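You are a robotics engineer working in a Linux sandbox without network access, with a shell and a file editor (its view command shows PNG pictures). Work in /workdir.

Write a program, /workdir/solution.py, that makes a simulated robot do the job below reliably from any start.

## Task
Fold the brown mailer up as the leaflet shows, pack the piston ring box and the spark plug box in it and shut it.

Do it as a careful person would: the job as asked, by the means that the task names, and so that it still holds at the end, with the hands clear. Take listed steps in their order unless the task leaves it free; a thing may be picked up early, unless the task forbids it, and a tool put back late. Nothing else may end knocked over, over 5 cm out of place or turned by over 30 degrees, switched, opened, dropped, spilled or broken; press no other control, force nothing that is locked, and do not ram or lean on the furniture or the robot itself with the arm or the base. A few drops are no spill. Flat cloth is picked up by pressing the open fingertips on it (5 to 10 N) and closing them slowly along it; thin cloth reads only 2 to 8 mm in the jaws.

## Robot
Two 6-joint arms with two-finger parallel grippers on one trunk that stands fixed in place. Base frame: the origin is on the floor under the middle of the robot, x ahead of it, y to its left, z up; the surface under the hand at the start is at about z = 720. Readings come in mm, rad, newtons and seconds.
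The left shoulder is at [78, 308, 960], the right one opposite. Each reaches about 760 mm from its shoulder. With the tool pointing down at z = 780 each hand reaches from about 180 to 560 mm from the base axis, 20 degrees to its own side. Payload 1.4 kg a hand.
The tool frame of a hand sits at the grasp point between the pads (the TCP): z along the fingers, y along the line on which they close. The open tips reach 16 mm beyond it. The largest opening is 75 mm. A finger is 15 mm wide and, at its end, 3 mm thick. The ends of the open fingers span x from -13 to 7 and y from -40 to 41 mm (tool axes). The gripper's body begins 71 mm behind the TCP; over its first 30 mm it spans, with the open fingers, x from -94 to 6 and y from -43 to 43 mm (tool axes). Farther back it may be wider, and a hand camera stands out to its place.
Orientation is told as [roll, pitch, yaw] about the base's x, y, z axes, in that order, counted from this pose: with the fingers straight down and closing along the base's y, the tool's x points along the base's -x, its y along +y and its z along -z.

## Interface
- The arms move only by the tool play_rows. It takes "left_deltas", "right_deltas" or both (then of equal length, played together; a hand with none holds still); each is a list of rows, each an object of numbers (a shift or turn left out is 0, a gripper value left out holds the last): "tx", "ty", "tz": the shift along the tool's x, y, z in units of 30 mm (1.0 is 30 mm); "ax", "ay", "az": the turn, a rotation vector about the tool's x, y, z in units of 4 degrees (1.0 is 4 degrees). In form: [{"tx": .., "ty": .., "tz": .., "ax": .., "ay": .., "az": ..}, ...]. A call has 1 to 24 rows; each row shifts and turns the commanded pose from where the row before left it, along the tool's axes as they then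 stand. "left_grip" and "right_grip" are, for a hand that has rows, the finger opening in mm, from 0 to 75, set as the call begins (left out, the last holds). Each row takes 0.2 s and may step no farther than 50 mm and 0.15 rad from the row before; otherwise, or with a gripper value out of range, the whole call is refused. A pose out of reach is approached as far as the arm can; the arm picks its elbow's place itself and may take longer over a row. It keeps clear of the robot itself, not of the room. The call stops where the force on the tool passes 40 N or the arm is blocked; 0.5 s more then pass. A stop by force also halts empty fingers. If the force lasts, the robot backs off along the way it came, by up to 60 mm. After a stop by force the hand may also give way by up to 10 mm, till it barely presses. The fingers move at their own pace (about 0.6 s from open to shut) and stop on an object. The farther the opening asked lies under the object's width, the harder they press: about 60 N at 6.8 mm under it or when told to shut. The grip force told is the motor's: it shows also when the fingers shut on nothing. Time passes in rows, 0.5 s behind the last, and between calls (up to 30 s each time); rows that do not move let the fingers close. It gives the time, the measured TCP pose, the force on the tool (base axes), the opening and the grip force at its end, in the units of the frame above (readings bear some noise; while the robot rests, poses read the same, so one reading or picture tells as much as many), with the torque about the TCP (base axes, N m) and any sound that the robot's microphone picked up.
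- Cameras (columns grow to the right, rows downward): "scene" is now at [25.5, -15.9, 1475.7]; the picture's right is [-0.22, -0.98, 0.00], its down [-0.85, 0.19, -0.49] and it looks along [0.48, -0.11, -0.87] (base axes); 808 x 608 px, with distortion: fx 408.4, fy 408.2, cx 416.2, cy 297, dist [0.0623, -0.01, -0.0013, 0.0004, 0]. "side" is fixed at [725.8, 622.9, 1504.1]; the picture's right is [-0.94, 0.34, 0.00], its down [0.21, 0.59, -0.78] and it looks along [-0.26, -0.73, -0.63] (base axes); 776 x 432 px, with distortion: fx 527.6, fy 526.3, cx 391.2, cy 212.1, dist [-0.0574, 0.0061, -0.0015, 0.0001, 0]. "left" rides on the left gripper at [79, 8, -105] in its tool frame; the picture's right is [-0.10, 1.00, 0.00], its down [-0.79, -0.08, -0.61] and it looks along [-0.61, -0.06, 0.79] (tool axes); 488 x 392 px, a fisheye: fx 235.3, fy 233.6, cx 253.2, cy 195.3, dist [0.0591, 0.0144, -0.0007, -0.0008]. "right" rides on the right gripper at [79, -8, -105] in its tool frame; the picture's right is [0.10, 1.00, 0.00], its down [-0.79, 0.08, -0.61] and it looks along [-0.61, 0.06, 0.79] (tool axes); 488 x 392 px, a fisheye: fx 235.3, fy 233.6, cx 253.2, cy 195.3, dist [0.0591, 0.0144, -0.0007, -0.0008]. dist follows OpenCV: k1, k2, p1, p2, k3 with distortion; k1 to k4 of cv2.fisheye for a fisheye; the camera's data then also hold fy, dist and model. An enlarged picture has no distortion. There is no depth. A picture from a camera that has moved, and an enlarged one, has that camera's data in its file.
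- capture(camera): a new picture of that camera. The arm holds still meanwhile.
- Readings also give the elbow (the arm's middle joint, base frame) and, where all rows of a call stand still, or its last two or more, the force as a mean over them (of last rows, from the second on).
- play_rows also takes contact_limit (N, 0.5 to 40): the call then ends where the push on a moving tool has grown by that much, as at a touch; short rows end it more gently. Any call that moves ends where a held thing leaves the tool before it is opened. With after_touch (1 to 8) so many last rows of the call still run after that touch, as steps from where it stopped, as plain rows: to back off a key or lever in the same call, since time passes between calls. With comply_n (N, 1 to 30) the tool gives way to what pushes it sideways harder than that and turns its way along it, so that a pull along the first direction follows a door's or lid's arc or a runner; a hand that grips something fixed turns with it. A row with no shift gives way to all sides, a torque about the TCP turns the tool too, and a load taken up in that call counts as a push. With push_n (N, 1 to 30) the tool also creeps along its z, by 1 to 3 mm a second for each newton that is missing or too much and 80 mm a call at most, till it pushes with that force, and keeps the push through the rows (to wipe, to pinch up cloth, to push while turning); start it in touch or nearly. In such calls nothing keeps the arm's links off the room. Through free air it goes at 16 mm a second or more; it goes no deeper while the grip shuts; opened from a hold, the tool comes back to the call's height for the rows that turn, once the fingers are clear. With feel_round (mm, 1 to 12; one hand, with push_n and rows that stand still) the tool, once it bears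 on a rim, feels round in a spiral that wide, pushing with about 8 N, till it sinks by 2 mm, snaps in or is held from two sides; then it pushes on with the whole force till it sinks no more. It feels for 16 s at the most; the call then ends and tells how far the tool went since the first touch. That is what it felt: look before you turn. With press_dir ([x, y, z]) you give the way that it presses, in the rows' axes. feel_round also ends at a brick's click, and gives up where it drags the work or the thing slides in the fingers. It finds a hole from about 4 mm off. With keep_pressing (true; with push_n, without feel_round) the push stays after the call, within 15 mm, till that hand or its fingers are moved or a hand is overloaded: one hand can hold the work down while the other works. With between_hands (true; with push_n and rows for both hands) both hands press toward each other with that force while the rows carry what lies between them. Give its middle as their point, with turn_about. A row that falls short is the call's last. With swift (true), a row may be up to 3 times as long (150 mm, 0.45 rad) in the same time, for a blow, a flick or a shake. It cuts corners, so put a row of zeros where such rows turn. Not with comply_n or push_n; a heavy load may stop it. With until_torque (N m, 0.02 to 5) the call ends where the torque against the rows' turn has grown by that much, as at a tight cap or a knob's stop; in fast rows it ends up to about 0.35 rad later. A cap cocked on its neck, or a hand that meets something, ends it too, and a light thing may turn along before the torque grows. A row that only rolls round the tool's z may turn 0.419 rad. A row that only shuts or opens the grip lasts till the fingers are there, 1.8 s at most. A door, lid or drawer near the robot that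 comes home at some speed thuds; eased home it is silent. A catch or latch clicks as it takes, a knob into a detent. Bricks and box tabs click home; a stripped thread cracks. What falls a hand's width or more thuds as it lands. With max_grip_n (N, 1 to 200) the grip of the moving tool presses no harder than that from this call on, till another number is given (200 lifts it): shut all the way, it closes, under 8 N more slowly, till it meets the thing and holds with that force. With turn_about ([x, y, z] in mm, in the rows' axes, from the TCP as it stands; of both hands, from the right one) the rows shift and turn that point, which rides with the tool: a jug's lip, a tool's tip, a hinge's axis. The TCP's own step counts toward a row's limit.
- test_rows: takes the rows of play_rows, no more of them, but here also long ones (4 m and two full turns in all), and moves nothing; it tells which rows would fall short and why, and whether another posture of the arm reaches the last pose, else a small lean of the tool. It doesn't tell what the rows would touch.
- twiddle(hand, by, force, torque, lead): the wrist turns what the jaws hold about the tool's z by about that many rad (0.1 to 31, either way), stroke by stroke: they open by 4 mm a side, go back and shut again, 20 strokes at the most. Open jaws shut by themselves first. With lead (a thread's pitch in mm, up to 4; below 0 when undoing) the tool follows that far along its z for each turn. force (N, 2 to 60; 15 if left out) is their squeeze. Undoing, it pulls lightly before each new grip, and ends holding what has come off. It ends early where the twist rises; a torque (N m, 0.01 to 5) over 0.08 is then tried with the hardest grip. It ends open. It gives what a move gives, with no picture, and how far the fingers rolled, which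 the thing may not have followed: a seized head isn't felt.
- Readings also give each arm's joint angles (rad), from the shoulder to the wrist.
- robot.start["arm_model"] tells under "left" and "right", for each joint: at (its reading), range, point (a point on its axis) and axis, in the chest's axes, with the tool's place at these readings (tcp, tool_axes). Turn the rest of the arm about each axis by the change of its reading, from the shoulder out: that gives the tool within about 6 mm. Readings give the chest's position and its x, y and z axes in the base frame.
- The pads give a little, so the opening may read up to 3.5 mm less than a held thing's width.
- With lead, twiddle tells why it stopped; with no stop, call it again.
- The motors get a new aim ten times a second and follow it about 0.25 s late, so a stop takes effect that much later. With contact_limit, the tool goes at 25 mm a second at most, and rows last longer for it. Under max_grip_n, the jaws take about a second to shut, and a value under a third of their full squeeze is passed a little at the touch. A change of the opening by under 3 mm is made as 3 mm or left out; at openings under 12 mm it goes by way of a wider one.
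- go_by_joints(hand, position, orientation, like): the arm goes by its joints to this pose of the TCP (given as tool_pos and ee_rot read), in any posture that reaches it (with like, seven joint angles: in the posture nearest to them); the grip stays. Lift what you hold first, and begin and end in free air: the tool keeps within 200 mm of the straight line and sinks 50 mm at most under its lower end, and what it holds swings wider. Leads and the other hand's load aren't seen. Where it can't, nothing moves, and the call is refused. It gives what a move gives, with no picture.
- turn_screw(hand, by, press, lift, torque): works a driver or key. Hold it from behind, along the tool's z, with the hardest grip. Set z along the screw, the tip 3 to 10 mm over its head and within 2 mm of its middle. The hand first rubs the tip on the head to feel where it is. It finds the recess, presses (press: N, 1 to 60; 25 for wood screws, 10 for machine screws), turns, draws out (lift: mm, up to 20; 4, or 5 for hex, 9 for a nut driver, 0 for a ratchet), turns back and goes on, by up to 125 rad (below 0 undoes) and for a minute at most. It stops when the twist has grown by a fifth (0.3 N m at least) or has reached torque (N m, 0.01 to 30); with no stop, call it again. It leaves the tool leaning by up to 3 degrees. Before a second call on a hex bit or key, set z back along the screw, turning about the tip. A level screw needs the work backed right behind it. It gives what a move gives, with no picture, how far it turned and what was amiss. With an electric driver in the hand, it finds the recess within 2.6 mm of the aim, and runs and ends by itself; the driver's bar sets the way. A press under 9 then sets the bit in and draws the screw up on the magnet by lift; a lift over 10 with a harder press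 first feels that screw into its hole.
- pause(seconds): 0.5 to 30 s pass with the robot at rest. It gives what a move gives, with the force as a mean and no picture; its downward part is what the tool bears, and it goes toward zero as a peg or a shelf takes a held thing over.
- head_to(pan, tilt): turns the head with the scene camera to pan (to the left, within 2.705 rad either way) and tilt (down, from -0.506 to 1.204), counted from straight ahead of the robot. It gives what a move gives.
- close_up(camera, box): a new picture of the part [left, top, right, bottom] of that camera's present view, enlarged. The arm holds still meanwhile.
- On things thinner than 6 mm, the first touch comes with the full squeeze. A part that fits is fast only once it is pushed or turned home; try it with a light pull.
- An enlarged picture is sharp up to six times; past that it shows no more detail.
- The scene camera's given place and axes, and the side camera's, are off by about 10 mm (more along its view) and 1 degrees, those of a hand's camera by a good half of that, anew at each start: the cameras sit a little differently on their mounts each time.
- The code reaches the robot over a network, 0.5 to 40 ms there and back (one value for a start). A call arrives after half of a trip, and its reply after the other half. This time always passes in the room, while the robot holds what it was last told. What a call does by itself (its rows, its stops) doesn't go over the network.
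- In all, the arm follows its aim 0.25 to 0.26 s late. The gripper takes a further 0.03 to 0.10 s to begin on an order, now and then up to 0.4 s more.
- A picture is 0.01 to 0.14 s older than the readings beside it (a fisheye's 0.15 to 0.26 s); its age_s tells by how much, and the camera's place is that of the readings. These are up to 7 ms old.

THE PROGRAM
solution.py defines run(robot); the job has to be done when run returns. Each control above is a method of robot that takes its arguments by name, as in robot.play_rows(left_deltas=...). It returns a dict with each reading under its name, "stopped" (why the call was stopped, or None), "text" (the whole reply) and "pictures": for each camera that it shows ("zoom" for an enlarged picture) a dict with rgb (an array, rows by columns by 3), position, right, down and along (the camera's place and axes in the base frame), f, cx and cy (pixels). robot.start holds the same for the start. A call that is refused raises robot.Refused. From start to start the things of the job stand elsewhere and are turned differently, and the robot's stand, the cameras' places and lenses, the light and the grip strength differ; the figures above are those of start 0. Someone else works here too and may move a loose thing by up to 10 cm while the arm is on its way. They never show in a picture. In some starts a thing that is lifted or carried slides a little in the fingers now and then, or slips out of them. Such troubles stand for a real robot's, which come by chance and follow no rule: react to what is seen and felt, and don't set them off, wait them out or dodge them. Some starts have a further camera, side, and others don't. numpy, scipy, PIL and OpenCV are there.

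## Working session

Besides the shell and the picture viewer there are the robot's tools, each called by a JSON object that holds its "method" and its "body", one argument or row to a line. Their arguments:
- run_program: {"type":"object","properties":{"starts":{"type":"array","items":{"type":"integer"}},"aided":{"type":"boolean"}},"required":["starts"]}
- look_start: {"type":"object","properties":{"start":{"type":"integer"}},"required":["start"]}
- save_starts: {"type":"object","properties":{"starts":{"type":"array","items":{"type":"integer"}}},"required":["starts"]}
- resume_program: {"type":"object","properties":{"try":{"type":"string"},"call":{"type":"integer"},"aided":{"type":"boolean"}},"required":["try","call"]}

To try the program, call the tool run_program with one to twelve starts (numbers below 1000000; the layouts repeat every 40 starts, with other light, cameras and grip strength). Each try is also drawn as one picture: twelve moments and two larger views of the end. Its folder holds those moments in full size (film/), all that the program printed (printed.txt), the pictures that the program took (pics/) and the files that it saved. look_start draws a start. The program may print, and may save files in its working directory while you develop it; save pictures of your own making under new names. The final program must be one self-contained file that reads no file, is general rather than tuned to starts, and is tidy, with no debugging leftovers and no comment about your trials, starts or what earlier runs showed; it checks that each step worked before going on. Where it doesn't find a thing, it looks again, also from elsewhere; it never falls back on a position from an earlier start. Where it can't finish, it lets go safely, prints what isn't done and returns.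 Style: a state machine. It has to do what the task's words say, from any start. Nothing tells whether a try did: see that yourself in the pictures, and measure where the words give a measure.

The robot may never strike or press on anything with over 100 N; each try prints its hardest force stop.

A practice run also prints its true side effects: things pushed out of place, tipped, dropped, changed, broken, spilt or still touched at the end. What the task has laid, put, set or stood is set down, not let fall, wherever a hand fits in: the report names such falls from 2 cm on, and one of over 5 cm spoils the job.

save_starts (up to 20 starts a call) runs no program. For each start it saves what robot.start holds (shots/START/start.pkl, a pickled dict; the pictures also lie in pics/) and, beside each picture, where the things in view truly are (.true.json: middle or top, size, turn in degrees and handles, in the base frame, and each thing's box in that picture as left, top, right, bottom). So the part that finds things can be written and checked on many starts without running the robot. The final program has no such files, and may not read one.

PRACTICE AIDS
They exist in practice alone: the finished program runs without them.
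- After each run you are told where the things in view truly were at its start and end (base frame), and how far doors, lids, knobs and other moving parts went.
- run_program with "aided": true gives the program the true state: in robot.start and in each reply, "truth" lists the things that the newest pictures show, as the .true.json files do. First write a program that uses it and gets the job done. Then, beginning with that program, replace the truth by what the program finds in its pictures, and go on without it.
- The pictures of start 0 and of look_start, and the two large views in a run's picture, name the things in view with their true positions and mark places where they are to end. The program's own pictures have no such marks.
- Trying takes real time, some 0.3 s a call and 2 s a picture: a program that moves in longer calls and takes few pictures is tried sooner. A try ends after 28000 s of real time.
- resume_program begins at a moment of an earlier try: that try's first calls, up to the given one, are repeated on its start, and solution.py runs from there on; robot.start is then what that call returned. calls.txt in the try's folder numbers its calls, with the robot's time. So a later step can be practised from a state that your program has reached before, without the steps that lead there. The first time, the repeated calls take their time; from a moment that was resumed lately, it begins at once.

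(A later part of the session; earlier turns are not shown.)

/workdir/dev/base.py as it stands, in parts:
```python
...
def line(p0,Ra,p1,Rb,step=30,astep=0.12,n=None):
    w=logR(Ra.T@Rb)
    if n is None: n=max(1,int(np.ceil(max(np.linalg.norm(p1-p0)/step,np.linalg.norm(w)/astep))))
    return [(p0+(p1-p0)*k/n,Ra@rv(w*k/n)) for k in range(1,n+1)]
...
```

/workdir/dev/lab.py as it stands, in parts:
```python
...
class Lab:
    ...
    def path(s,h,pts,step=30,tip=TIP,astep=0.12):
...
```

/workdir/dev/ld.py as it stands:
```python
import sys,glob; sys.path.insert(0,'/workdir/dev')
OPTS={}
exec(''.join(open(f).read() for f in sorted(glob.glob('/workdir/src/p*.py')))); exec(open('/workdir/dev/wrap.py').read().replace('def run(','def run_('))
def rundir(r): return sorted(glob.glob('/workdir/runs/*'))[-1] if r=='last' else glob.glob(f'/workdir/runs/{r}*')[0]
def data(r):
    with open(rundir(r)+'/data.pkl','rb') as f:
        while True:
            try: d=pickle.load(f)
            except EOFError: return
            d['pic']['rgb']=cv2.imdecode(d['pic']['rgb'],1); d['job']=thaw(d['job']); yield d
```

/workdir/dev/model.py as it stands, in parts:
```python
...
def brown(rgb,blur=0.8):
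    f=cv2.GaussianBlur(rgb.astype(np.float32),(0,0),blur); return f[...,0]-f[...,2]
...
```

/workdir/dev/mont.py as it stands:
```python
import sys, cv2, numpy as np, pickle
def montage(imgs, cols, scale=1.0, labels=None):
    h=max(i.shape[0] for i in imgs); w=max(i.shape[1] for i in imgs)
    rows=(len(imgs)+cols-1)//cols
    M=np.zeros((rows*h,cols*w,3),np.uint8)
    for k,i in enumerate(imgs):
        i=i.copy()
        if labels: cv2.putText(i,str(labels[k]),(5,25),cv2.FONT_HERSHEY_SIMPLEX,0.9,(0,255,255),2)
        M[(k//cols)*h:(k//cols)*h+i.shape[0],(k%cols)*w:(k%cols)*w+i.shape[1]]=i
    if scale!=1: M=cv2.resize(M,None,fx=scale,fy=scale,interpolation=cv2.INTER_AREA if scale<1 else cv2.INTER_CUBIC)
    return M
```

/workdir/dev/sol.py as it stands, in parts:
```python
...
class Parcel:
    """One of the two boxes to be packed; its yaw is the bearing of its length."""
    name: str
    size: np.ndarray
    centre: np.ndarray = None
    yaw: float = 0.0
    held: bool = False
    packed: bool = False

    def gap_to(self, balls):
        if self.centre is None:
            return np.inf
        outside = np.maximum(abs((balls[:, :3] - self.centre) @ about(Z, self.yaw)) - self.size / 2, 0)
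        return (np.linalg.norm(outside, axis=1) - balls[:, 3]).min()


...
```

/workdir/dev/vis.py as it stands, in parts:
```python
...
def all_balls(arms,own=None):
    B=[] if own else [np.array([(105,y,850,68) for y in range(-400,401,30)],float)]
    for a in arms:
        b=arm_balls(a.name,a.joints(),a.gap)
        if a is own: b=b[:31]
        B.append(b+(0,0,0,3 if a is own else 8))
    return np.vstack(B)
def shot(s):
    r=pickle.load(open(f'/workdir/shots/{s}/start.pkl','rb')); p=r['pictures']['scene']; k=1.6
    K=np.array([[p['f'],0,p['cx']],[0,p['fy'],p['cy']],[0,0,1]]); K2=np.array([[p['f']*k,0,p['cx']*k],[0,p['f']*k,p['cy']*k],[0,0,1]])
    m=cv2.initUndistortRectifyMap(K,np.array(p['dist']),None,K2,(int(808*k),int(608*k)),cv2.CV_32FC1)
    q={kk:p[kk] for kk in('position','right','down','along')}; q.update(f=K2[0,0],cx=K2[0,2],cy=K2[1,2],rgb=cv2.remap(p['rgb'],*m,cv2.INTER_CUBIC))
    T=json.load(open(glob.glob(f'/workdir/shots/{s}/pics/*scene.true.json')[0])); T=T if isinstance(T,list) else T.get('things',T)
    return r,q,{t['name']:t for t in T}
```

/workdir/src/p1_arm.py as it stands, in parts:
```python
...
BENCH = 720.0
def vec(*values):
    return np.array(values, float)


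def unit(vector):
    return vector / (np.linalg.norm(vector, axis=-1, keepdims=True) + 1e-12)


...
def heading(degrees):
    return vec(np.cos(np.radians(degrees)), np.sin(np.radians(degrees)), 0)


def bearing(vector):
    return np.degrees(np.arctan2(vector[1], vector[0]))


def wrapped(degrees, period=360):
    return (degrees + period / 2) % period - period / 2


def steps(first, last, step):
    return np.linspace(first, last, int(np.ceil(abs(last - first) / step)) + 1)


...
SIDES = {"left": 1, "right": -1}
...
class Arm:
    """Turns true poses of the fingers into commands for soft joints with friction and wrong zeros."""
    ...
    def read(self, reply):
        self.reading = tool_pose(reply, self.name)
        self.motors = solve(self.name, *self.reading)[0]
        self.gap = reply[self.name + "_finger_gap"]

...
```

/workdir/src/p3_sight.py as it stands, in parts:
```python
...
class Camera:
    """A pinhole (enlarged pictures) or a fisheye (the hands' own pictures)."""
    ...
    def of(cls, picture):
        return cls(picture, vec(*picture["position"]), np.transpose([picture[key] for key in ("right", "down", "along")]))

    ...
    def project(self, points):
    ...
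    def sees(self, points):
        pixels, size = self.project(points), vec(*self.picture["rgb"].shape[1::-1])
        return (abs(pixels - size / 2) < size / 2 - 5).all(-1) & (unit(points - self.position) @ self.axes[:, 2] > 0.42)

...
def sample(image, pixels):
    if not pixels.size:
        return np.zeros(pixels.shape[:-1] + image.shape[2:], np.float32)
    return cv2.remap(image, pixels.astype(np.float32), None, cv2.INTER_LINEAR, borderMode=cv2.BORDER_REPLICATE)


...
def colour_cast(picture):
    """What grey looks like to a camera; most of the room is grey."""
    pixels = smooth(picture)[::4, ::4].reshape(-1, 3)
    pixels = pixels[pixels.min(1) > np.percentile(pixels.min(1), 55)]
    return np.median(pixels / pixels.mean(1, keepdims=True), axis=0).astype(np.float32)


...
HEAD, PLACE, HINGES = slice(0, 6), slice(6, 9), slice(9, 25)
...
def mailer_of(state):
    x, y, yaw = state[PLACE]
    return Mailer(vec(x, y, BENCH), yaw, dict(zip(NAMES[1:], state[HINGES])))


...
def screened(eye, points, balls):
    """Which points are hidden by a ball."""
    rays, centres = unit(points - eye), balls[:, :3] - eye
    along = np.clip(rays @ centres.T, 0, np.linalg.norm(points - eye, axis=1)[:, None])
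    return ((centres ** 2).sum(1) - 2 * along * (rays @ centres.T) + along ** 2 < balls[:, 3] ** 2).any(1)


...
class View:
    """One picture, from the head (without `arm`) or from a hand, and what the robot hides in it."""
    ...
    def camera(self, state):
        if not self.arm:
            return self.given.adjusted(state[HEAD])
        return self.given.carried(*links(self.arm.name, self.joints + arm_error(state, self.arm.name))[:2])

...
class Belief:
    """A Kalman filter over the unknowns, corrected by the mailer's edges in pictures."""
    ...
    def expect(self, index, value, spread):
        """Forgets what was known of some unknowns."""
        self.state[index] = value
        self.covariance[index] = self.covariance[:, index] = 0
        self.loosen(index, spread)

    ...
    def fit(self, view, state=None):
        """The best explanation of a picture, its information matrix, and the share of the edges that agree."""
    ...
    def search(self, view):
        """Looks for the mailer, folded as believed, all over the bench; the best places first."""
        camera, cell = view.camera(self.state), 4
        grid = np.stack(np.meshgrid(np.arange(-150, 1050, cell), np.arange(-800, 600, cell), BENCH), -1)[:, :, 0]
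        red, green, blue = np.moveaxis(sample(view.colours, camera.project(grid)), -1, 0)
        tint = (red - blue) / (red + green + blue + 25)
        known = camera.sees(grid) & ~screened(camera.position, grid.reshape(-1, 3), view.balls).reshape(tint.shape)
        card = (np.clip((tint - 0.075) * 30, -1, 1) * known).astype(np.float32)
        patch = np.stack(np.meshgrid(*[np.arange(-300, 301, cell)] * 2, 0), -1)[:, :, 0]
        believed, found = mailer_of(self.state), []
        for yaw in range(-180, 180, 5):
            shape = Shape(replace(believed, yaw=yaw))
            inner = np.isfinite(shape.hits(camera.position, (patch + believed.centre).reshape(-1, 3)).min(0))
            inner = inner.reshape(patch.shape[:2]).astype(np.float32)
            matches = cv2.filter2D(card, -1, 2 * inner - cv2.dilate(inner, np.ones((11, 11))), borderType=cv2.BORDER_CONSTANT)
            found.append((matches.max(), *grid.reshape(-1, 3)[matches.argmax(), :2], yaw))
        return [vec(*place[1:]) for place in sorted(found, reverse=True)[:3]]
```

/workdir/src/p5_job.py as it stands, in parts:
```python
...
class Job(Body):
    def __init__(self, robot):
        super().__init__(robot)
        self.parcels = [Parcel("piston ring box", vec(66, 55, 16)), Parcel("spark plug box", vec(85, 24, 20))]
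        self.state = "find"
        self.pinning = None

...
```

View /workdir/view/a.png

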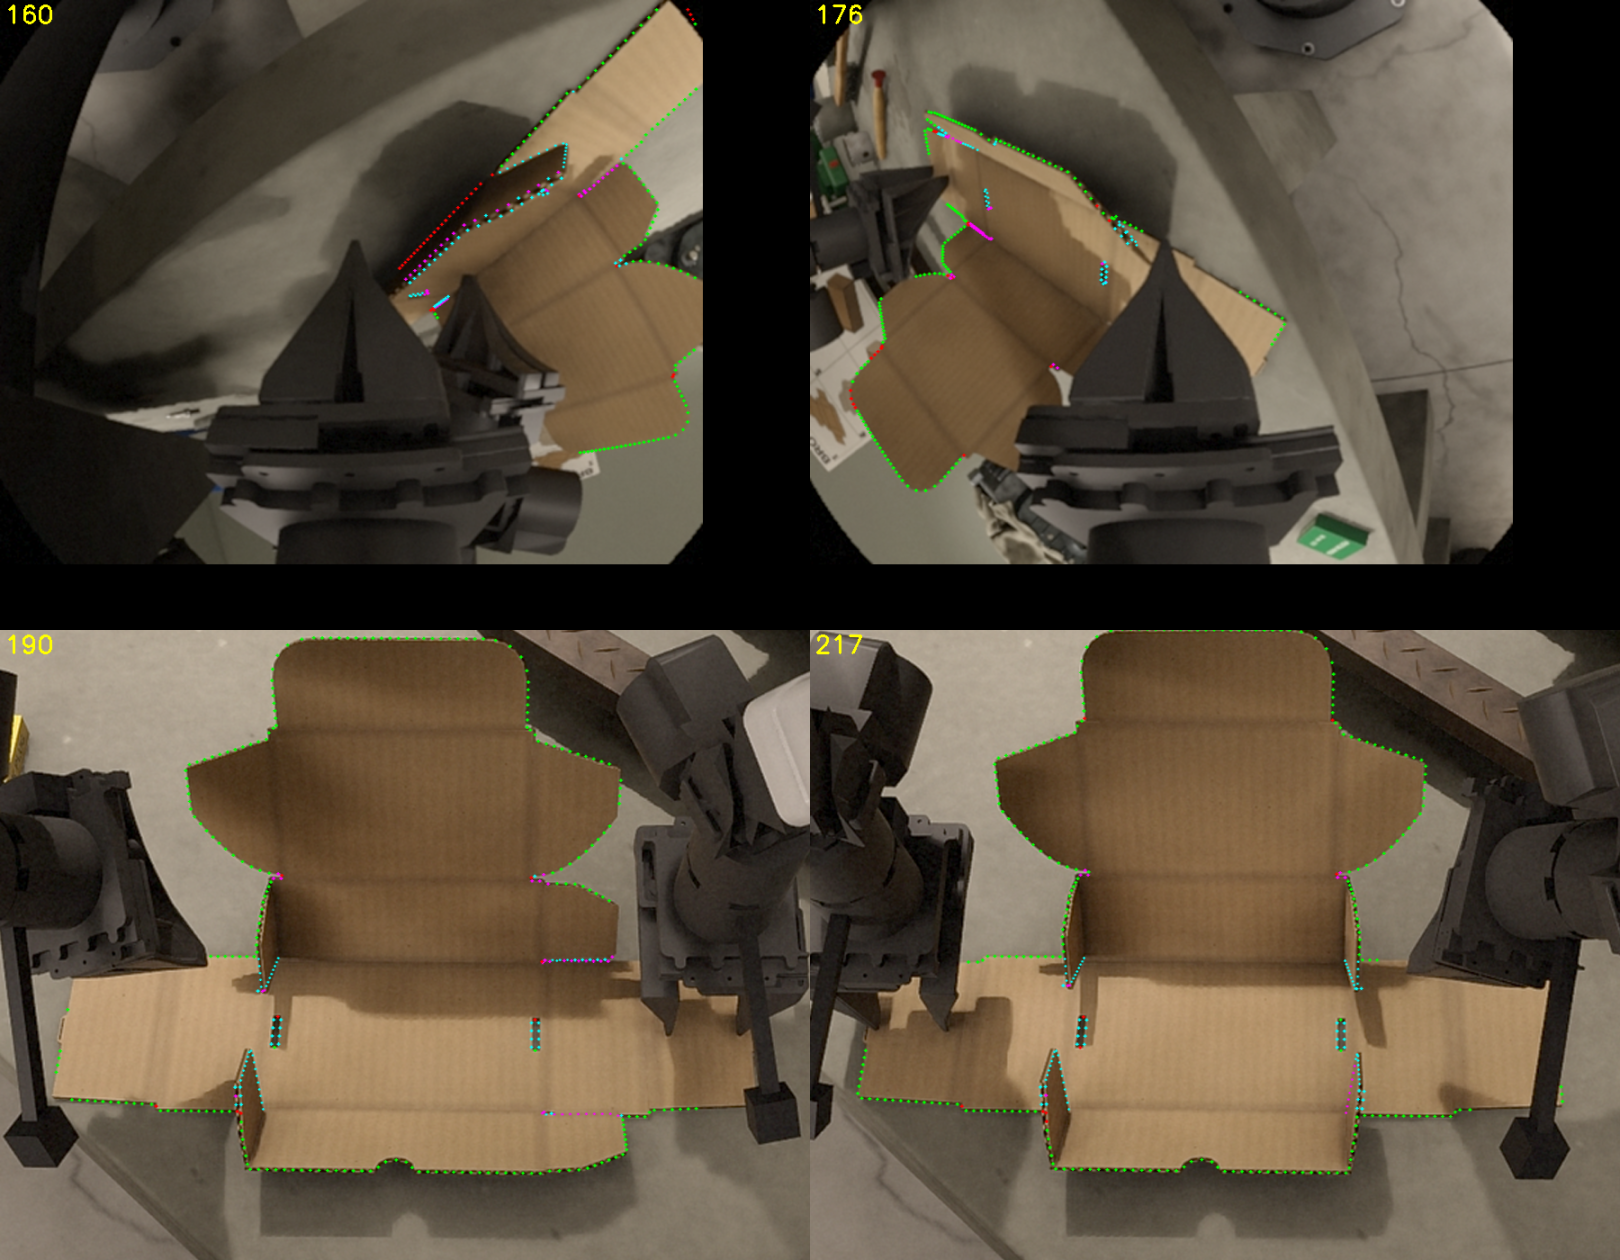

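```bash
cd /workdir; cat >> src/p3_sight.py <<'E'

# ------------------------------------------------------------------ seeing the boxes and the bench

def cuboid_edges():
    """For the twelve edges of a unit cube: five points on each, and the normals of the two faces that meet there."""
    normals = np.array([(first * np.eye(3)[axis - 1], second * np.eye(3)[axis - 2], np.eye(3)[axis])
                        for axis, first, second in product(range(3), (1, -1), (1, -1))])
    points = (normals[:, None, 0] + normals[:, None, 1]) / 2 + normals[:, None, 2] * np.linspace(-0.4, 0.4, 5)[:, None]
    return points, normals[:, :2]


CUBE_POINTS, CUBE_FACES = cuboid_edges()


def tint(colours, parcel):
    """How surely colours are a box's own, from 0 to 1."""
    red, green, blue = np.moveaxis(colours / (colours.sum(-1, keepdims=True) + 25), -1, 0)
    return np.clip((green - red - 0.03) * 20 if parcel.green else (np.minimum(red, green) - blue - 0.13) * 15, 0, 1)


def parcel_scores(view, camera, parcel, places, width):
    """How well a box's outline fits the picture at each place (x, y, yaw), looking `width` pixels to both sides."""
    centres, axes = np.c_[places[:, :2], np.full(len(places), parcel.centre[2])], Rotation.from_euler("z", places[:, 2:], True).as_matrix()
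    points = np.einsum("hij,epj->hepi", axes, CUBE_POINTS * parcel.size) + centres[:, None, None]
    faces = (np.einsum("hij,efj,hei->hef", axes, CUBE_FACES, camera.position - points[:, :, 2]) > 0).sum(2)[..., None]
    pixels = camera.project(points)
    normals = unit(pixels[:, :, 3:4] - pixels[:, :, 1:2])[..., ::-1] * (1, -1)
    normals = normals * np.sign(((pixels - camera.project(centres)[:, None, None]) * normals).sum(-1, keepdims=True))
    inner, outer = (sample(view.colours, (pixels + by * normals).reshape(len(places), -1, 2)).reshape(*pixels.shape[:3], 3)
                    for by in (-width, width))
    contrast = np.tanh(np.linalg.norm(inner - outer, axis=-1) / (0.4 * np.maximum(inner, outer).sum(-1) + 20) * 2)
    seen = ~screened(camera.position, points[:, :, 2].reshape(-1, 3), view.balls).reshape(faces.shape) & camera.sees(points)
    lengths = np.linalg.norm(pixels[:, :, 4] - pixels[:, :, 0], axis=-1)[..., None] * (faces > 0)
    fits = np.where(faces == 1, contrast + tint(inner, parcel) - 1.5 * tint(outer, parcel), 0.6 * contrast)
    return (fits * seen * lengths).sum((1, 2)) / (5 * lengths.sum((1, 2)))


def fit_parcel(view, camera, parcel, reach):
    """The box at the best place within `reach` of where it is believed to be, and how well it fits there."""
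    place = vec(*parcel.centre[:2], parcel.yaw)
    scale = camera.picture["f"] / np.linalg.norm(parcel.centre - camera.position)
    for span, step, swing, notch in ((reach, 4, 90, 10), (4, 1.5, 10, 3.5), (1.5, 0.5, 3, 1)):
        shifts = steps(-span, span, step)
        places = place + np.array(list(product(shifts, shifts, steps(-swing, swing, notch))))
        scores = parcel_scores(view, camera, parcel, places, max(1.3, 0.8 * step * scale))
        place = places[scores.argmax()]
    return replace(parcel, centre=vec(*place[:2], parcel.centre[2]), yaw=place[2]), scores.max()


def bench_grid(cell, height=0.0):
    return np.stack(np.meshgrid(np.arange(-150, 1050, cell), np.arange(-800, 600, cell), BENCH + height), -1)[:, :, 0]


def search_parcel(view, camera, parcel):
    """The best fit of a box among the patches of its colour on the bench."""
    grid = bench_grid(2, parcel.size[2] / 2)
    own = (tint(sample(view.colours, camera.project(grid)), parcel) > 0.5) & camera.sees(grid) & (grid[..., 0] < 900)
    count, _, sizes, middles = cv2.connectedComponentsWithStats(cv2.dilate(own.astype(np.uint8), np.ones((5, 5))))
    patches = sorted(range(1, count), key=lambda patch: -sizes[patch, cv2.CC_STAT_AREA])[:4]
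    fits = [fit_parcel(view, camera, replace(parcel, centre=grid[int(middles[patch, 1]), int(middles[patch, 0])]), 28)
            for patch in patches if sizes[patch, cv2.CC_STAT_AREA] > 60]
    return max(fits, key=lambda fit: fit[1], default=(parcel, 0))


def find_bench_edge(view, camera, on_bench):
    """The bench's front edge as (inward normal, offset): the innermost long line before the things on the bench."""
    light, lines = np.log(view.colours.sum(2) + 20), []
    for angle in np.arange(-75, 30, 0.5):
        normal, along = heading(angle), heading(angle + 90)
        nearest = (on_bench @ normal).min()
        offsets = np.arange(nearest - 300, nearest - 10, 2.0)
        points = offsets[:, None, None] * normal + (on_bench[0] @ along + np.arange(-700, 700, 12))[:, None] * along + BENCH * Z
        seen = camera.sees(points) & (points[..., 0] > 225)
        profile = sample(light, camera.project(points))
        rises = np.clip((profile[4:] - profile[:-4]) / 0.15, -1, 1) * seen[2:-2]
        scores = rises.sum(1) / (seen[2:-2].sum(1) + 15)
        lines.append((scores.max(), normal, offsets[2:-2][np.flatnonzero(scores > 0.7 * scores.max())[-1]] - 2))
    return max(lines, key=lambda line: line[0])

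E
python3 - <<'E'
s=open('/workdir/src/p3_sight.py').read()
s=s.replace("        grid = np.stack(np.meshgrid(np.arange(-150, 1050, cell), np.arange(-800, 600, cell), BENCH), -1)[:, :, 0]\n","        grid = bench_grid(cell)\n")
s=s.replace("tint = (red - blue) / (red + green + blue + 25)","brown = (red - blue) / (red + green + blue + 25)").replace("reshape(tint.shape)","reshape(brown.shape)").replace("np.clip((tint - 0.075)","np.clip((brown - 0.075)")
open('/workdir/src/p3_sight.py','w').write(s)
s=open('/workdir/src/p2_mailer.py').read()
s=s.replace("    size: np.ndarray\n    centre: np.ndarray = None\n    yaw","    size: np.ndarray\n    green: bool\n    centre: np.ndarray = None\n    yaw")
open('/workdir/src/p2_mailer.py','w').write(s)
s=open('/workdir/src/p5_job.py').read()
s=s.replace('vec(66, 55, 16))','vec(66, 55, 16), True)').replace('vec(85, 24, 20))','vec(85, 24, 20), False)')
open('/workdir/src/p5_job.py','w').write(s)
E
cat > /tmp/t.py <<'E'
import sys; sys.path.insert(0,'/workdir/dev')
from vis import *
I=[]
for s in range(30):
    r,q,T=shot(s); arms=[Arm(h,r) for h in SIDES]; b=Belief(); m=T['brown mailer']; tr=vec(*m['centre'][:2],m['yaw'])
    v=View(Camera.of(q),colour_cast(q),all_balls(arms)); b.expect(PLACE,tr,(15,15,2)); st,inf,share=b.fit(v); c=v.camera(st); out=[]; t=time.time(); on=[mailer_of(st).centre]
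    im=(255*(q['rgb'][...,::-1]/255.)**.7).astype(np.uint8)
    for P in (Parcel("piston ring box", vec(66, 55, 16),True), Parcel("spark plug box", vec(85, 24, 20),False)):
        f,sc=search_parcel(v,c,P); k=T.get(P.name)
        out.append(f"{sc:.2f} "+(f"{f.centre[:2]-k['centre'][:2]-(st[6:8]-tr[:2])} {wrapped(f.yaw-k['yaw'],180):.0f}" if k and sc else 'hidden'))
        if sc>.6: on.append(f.centre)
    t1=time.time()-t; sc,n,o=find_bench_edge(v,c,np.array(on))
    print(s,f'{share:.2f}',out,f'edge {sc:.2f} {bearing(n):.0f} {o:.0f} e={o*2**.5:.0f} t {t1:.1f} {time.time()-t-t1:.1f}')
    pts=np.array([n*o+k*np.cross(Z,n)+720*Z for k in range(-1000,1000,40)]); 
    for u in c.project(pts[c.sees(pts)]): cv2.circle(im,tuple(u.astype(int)),6,(0,0,255),-1)
    I.append(im)
cv2.imwrite('/workdir/view/a.png',montage(I,5,.25,list(range(30))))
E
OMP_NUM_THREADS=1 python3 /tmp/t.py
```

```text
0 0.86 ['1.00 [0.4 0.8] -0', '0.99 [-2.8  1.1] 0'] edge 0.69 -45 193 e=273 t 0.8 0.5
1 0.76 ['1.04 [1.  3.6] 1', '0.81 [-1.   1.9] 1'] edge 0.57 -44 109 e=154 t 0.6 0.6
2 0.85 ['1.01 [ 3.  -1.4] -2', '1.14 [ 2.2 -1.1] -0'] edge 0.79 0 313 e=442 t 1.1 0.5
3 0.84 ['1.06 [0.6 1.3] 1', '0.93 [-0.2  2.3] 0'] edge 0.80 -45 249 e=352 t 0.8 0.6
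4 0.80 ['0.99 [-1.8  2.6] 3', '1.02 [-3.4  1.8] 0'] edge 0.40 -45 137 e=194 t 1.3 0.6
5 0.68 ['0.83 [-1.7  1.9] 3', '1.09 [-2.4  1.1] -0'] edge 0.51 -44 107 e=152 t 0.9 0.5
6 0.85 ['0.94 [-0.4  0.7] -1', '0.69 [-4.9  5.8] 2'] edge 0.48 -44 96 e=136 t 0.6 0.5
7 0.81 ['0.78 [-0.5  2.5] -1', '1.18 [2. 1.] 1'] edge 0.81 -44 259 e=366 t 1.6 0.5
8 0.65 ['0.97 [4.6 0.2] -1', '0.91 [ 2.6 -1.6] -1'] edge 0.77 -46 92 e=131 t 0.6 0.5
9 0.87 ['0.51 [-6.6 -4.4] 89', '0.94 [-0.1  0.8] 1'] edge 0.71 -45 194 e=274 t 0.7 0.5
10 0.82 ['1.13 [ 1.3 -2. ] 1', '0.66 [-258.  -547.5] -47'] edge 0.46 30 -3 e=-4 t 0.6 0.5
11 0.89 ['0.91 [ 2.1 -0.6] 0', '1.07 [1.4 1.6] 0'] edge 0.53 30 27 e=38 t 0.6 0.5
12 0.82 ['1.20 [ 0.2 -0.2] 0', '0.98 [-0.3  1.6] 0'] edge 0.81 0 357 e=505 t 1.4 0.5
13 0.77 ['0.41 [-7.  -4.2] -87', '0.61 [-183.1 -597.7] 86'] edge 0.66 -46 140 e=199 t 1.3 0.5
14 0.71 ['1.05 [1.8 1.4] 1', '0.87 [ 1.  -4.3] -3'] edge 0.77 -44 103 e=146 t 0.8 0.6
15 0.77 ['1.03 [ 3.1 -3.6] 1', '0.95 [ 2.5 -3.1] -1'] edge 0.79 -46 156 e=221 t 1.2 0.6
16 0.74 ['0.94 [-2.1  1.9] 2', '0.73 [-14.8   0.7] -1'] edge 0.76 -44 153 e=216 t 0.7 0.5
17 0.68 ['1.07 [ 1.8 -0.6] 1', '0.90 [1.9 0.3] 0'] edge 0.79 -46 142 e=200 t 0.8 0.5
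18 0.75 ['0.96 [3.7 1.3] 0', '0.91 [ 4.9 -0.2] -1'] edge 0.70 -46 197 e=279 t 0.5 0.5
19 0.81 ['1.03 [-2.4  3.3] 2', '0.93 [0.1 2.7] 0'] edge 0.76 -44 254 e=359 t 0.6 0.5
20 0.76 ['0.95 [ 1.1 -0.8] -0', '1.00 [ 1.3 -2.6] 1'] edge 0.64 -46 248 e=351 t 0.9 0.5
21 0.83 ['1.10 [ 2.  -0.5] 0', '1.21 [ 0.8 -1. ] 1'] edge 0.59 0 360 e=509 t 0.6 0.5
22 0.80 ['0.69 [ 4.9 -2.1] -1', '0.94 [ 3.9 -2.3] -1'] edge 0.68 -46 192 e=271 t 0.7 0.5
23 0.73 ['1.09 [-0.8  0.1] 0', '0.98 [-0.1 -1.7] -0'] edge 0.81 -45 100 e=142 t 0.8 0.5
24 0.88 ['1.03 [ 1.5 -3.7] 0', '0.76 [ 2.8 -5.4] -1'] edge 0.69 -46 150 e=212 t 0.7 0.5
25 0.88 ['1.10 [ 3.  -3.7] 0', '1.10 [ 4.2 -1. ] -2'] edge 0.78 -45 109 e=154 t 0.5 0.5
26 0.81 ['0.91 [-0.5  1. ] 0', '0.95 [0.5 0.7] 0'] edge 0.78 -46 244 e=346 t 0.9 0.5
27 0.65 ['0.95 [4.5 3. ] -1', '1.15 [4.2 2.3] -1'] edge 0.77 -46 92 e=129 t 0.7 0.5
28 0.88 ['1.10 [-1.1  1.4] 1', '0.95 [-1.8  3.1] 1'] edge 0.60 -44 92 e=131 t 0.6 0.5
29 0.84 ['0.97 [ 2.1 -2. ] -1', '0.86 [5.6 0. ] -2'] edge 0.42 -46 83 e=118 t 0.9 0.5
```

View /workdir/view/a.png

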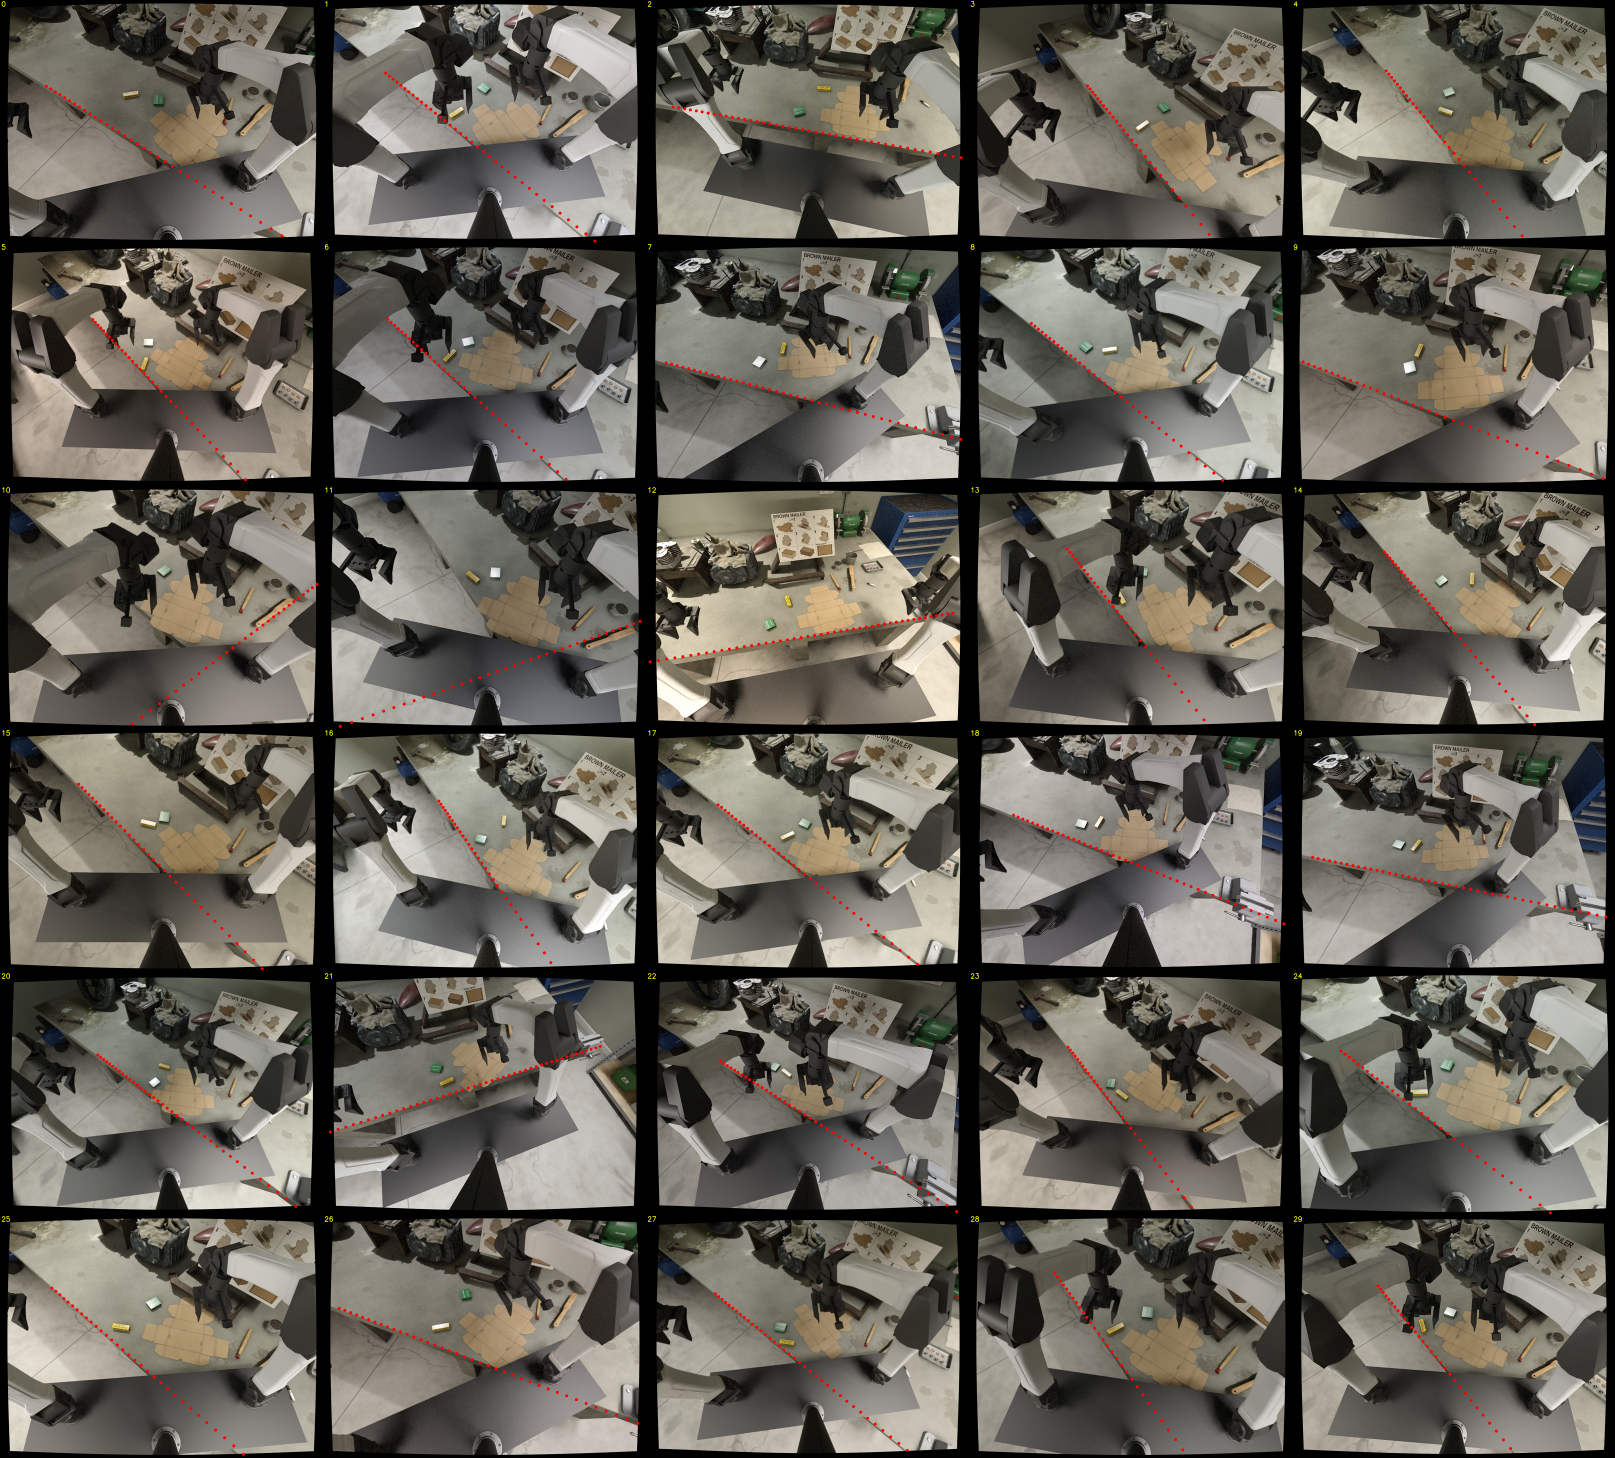

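```bash
cd /workdir; sed -n '155,168p' runs/047*/calls.txt | cut -c1-150; sed -n '/^\[15[7-9]\]/p;/^\[16[0-5]\]/p' runs/047*/log.txt | cut -c1-260; cat runs/047*/printed.txt | sed -n '30,60p' | cut -c1-170
```

```text
155 261.8 s play_rows
156 261.8 s capture
157 262.8 s play_rows
158 264.9 s play_rows
159 269.1 s play_rows
160 269.1 s capture
161 270.3 s play_rows
162 273.8 s play_rows
163 273.8 s close_up
164 286.3 s pause
165 289.1 s play_rows
166 289.1 s close_up
167 291.2 s play_rows
168 294.8 s play_rows
[157] r n2 goal [35.  26.   9.8] ff [0. 0. 0.] miss [ 1.  -0.6  0.4] rot [-0.5 -0.2  0.4] F [ 2.4 -1.6  1.9] g 0.0 | lead [ 0.4  1.  -0.8 -0.7  0.5  1. ] lack [-0.2 -0.1 -0.3  0.9 -0.4 -0.4]
[158] r n8 goal [35.  26.   2.8] ff [  0.   0. -20.] miss [ 1.  -0.3 -1.1] rot [-0.2 -0.1  0.3] F [ 0.6 -1.5 22.9] g 0.0 | lead [ 0.4  1.  -0.5 -0.7  0.5  1. ] lack [-0.2  0.1 -0.1  0.2 -0.4 -0.4]
[159] l n18 goal [ -63.2 -121.6   34.9] ff [0. 0. 0.] miss [1.1 2.2 3.1] rot [ 0.  -0.1  0. ] F [0.1 0.5 2. ] g 0.0 | lead [ 0.4  1.   0.8 -0.7  0.5 -1. ] lack [-0.2 -0.6 -0.5  1.1 -0.2 -0.1]
[161] l n3 goal [ -50.  -106.5    6.2] ff [0. 0. 0.] miss [-1.  -0.5  1.5] rot [-0.2 -0.1  0.2] F [-0.8 -1.7  1. ] g 0.0 | lead [-0.4  1.  -0.8 -0.7 -0.3 -1. ] lack [-0.1 -0.6  0.2  0.5 -0.1  0.1]
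[162] l n15 goal [-50.  -23.5  39.5] ff [ 0.   3.4 -2.9] miss [  3.9 -17.9  -1.8] rot [-3.8 -1.3 -1.8] F [-0.7 -2.2  0.1] g 0.0 | lead [-0.4  1.  -0.8  0.6 -0.5  0.7] lack [ 0.1 -0.5  0.4  2.9 -3.2  0.2]
[165] l n11 goal [-65.1 -95.5  69.8] ff [0. 0. 0.] miss [-0.8  1.5  1.1] rot [-0.3 -0.   0.1] F [ 1.6  0.6 -2. ] g 0.0 | lead [-0.4 -1.   0.8  0.7 -0.5 -1. ] lack [-0.4 -0.  -0.6  0.9 -0.4 -0.2]
[117] LOOK pushed box 402,16,3 -95 t2 | B=34 lid=10 lbe=9
[120] LOOK  box 402,16,0 -95 t0 | B=75 lbe=14
== [120] front_wall
[125] SIGHT r corr [-0.4  3.8  0.5] inl 130 / 171
   [127] pin r goal [ 0.  -5.   2.8] miss [-0.1  0.3 -0.2] F [ 0.1 -0.9 22. ] gap 0.0
[129] SIGHT l corr [ 5.8  3.6 -5.5] inl 167 / 227
[137] LOOK  box 402,16,0 -95 t0 | B=75 lfe=18 lbe=14
[139] SIGHT l corr [-4.8  2.6  0.5] inl 87 / 189
   [146] steered l goal [-104.2  -36.3   29.9] miss [-0.6  2.3 -3.7] F [-0.9 -2.8  4.6] gap 6.3
[147] LOOK steered box 402,16,2 -95 t1 | F=70 B=75 lfe=39 lbe=14 lo=-3
[152] LOOK  box 402,16,0 -94 t0 | F=39 B=75 lfe=19 lbe=14
== [152] front_wall
[156] SIGHT r corr [-1.5 -0.4  1.6] inl 142 / 203
   [158] pin r goal [35.  26.   2.8] miss [ 1.  -0.3 -1.1] F [ 0.6 -1.5 22.9] gap 0.0
[160] SIGHT l corr [ 8.1 -5.8 -3.2] inl 124 / 218
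   [162] pushed l goal [-50.  -23.5  39.5] miss [  3.9 -17.9  -1.8] F [-0.7 -2.2  0.1] gap 0.0
[163] LOOK pushed box 402,16,0 -95 t0 | F=42 B=75 lfe=19 lbe=14
[166] LOOK  box 402,16,0 -95 t0 | F=42 B=75 lfe=19 lbe=14
== [166] left_ears
[171] SIGHT r corr [-0.1  0.1 -1.6] inl 79 / 136
   [174] pin r goal [180.    0.    2.8] miss [ 1.8 -2.5  0.7] F [-0.4 -1.8 19.5] gap 40.0
[176] SIGHT l corr [-7.7  4.8  5.4] inl 116 / 214
   [178] pushed l goal [-58.  -53.4  39.6] miss [0.6 1.1 1. ] F [-2.2 -1.2  1.5] gap 0.0
[179] LOOK pushed box 403,16,0 -94 t0 | F=33 B=74 lfe=141 lbe=14
[182] LOOK  box 403,16,0 -94 t0 | F=32 B=74 lfe=84 lbe=14
[184] SIGHT l corr [-1.  -2.2  2.4] inl 230 / 328
   [186] pushed l goal [-57.9  32.3  35. ] miss [-2.  -3.5 -1.4] F [-1.9 -3.1  1.9] gap 0.0
[187] LOOK pushed box 403,16,1 -94 t0 | F=32 B=62 lfe=84 lbe=147
[190] LOOK  box 403,16,1 -94 t0 | F=32 B=62 lfe=84 lbe=88
== [190] right_ears
[194] SIGHT l corr [ 3.6 -0.8  0.3] inl 136 / 215
```

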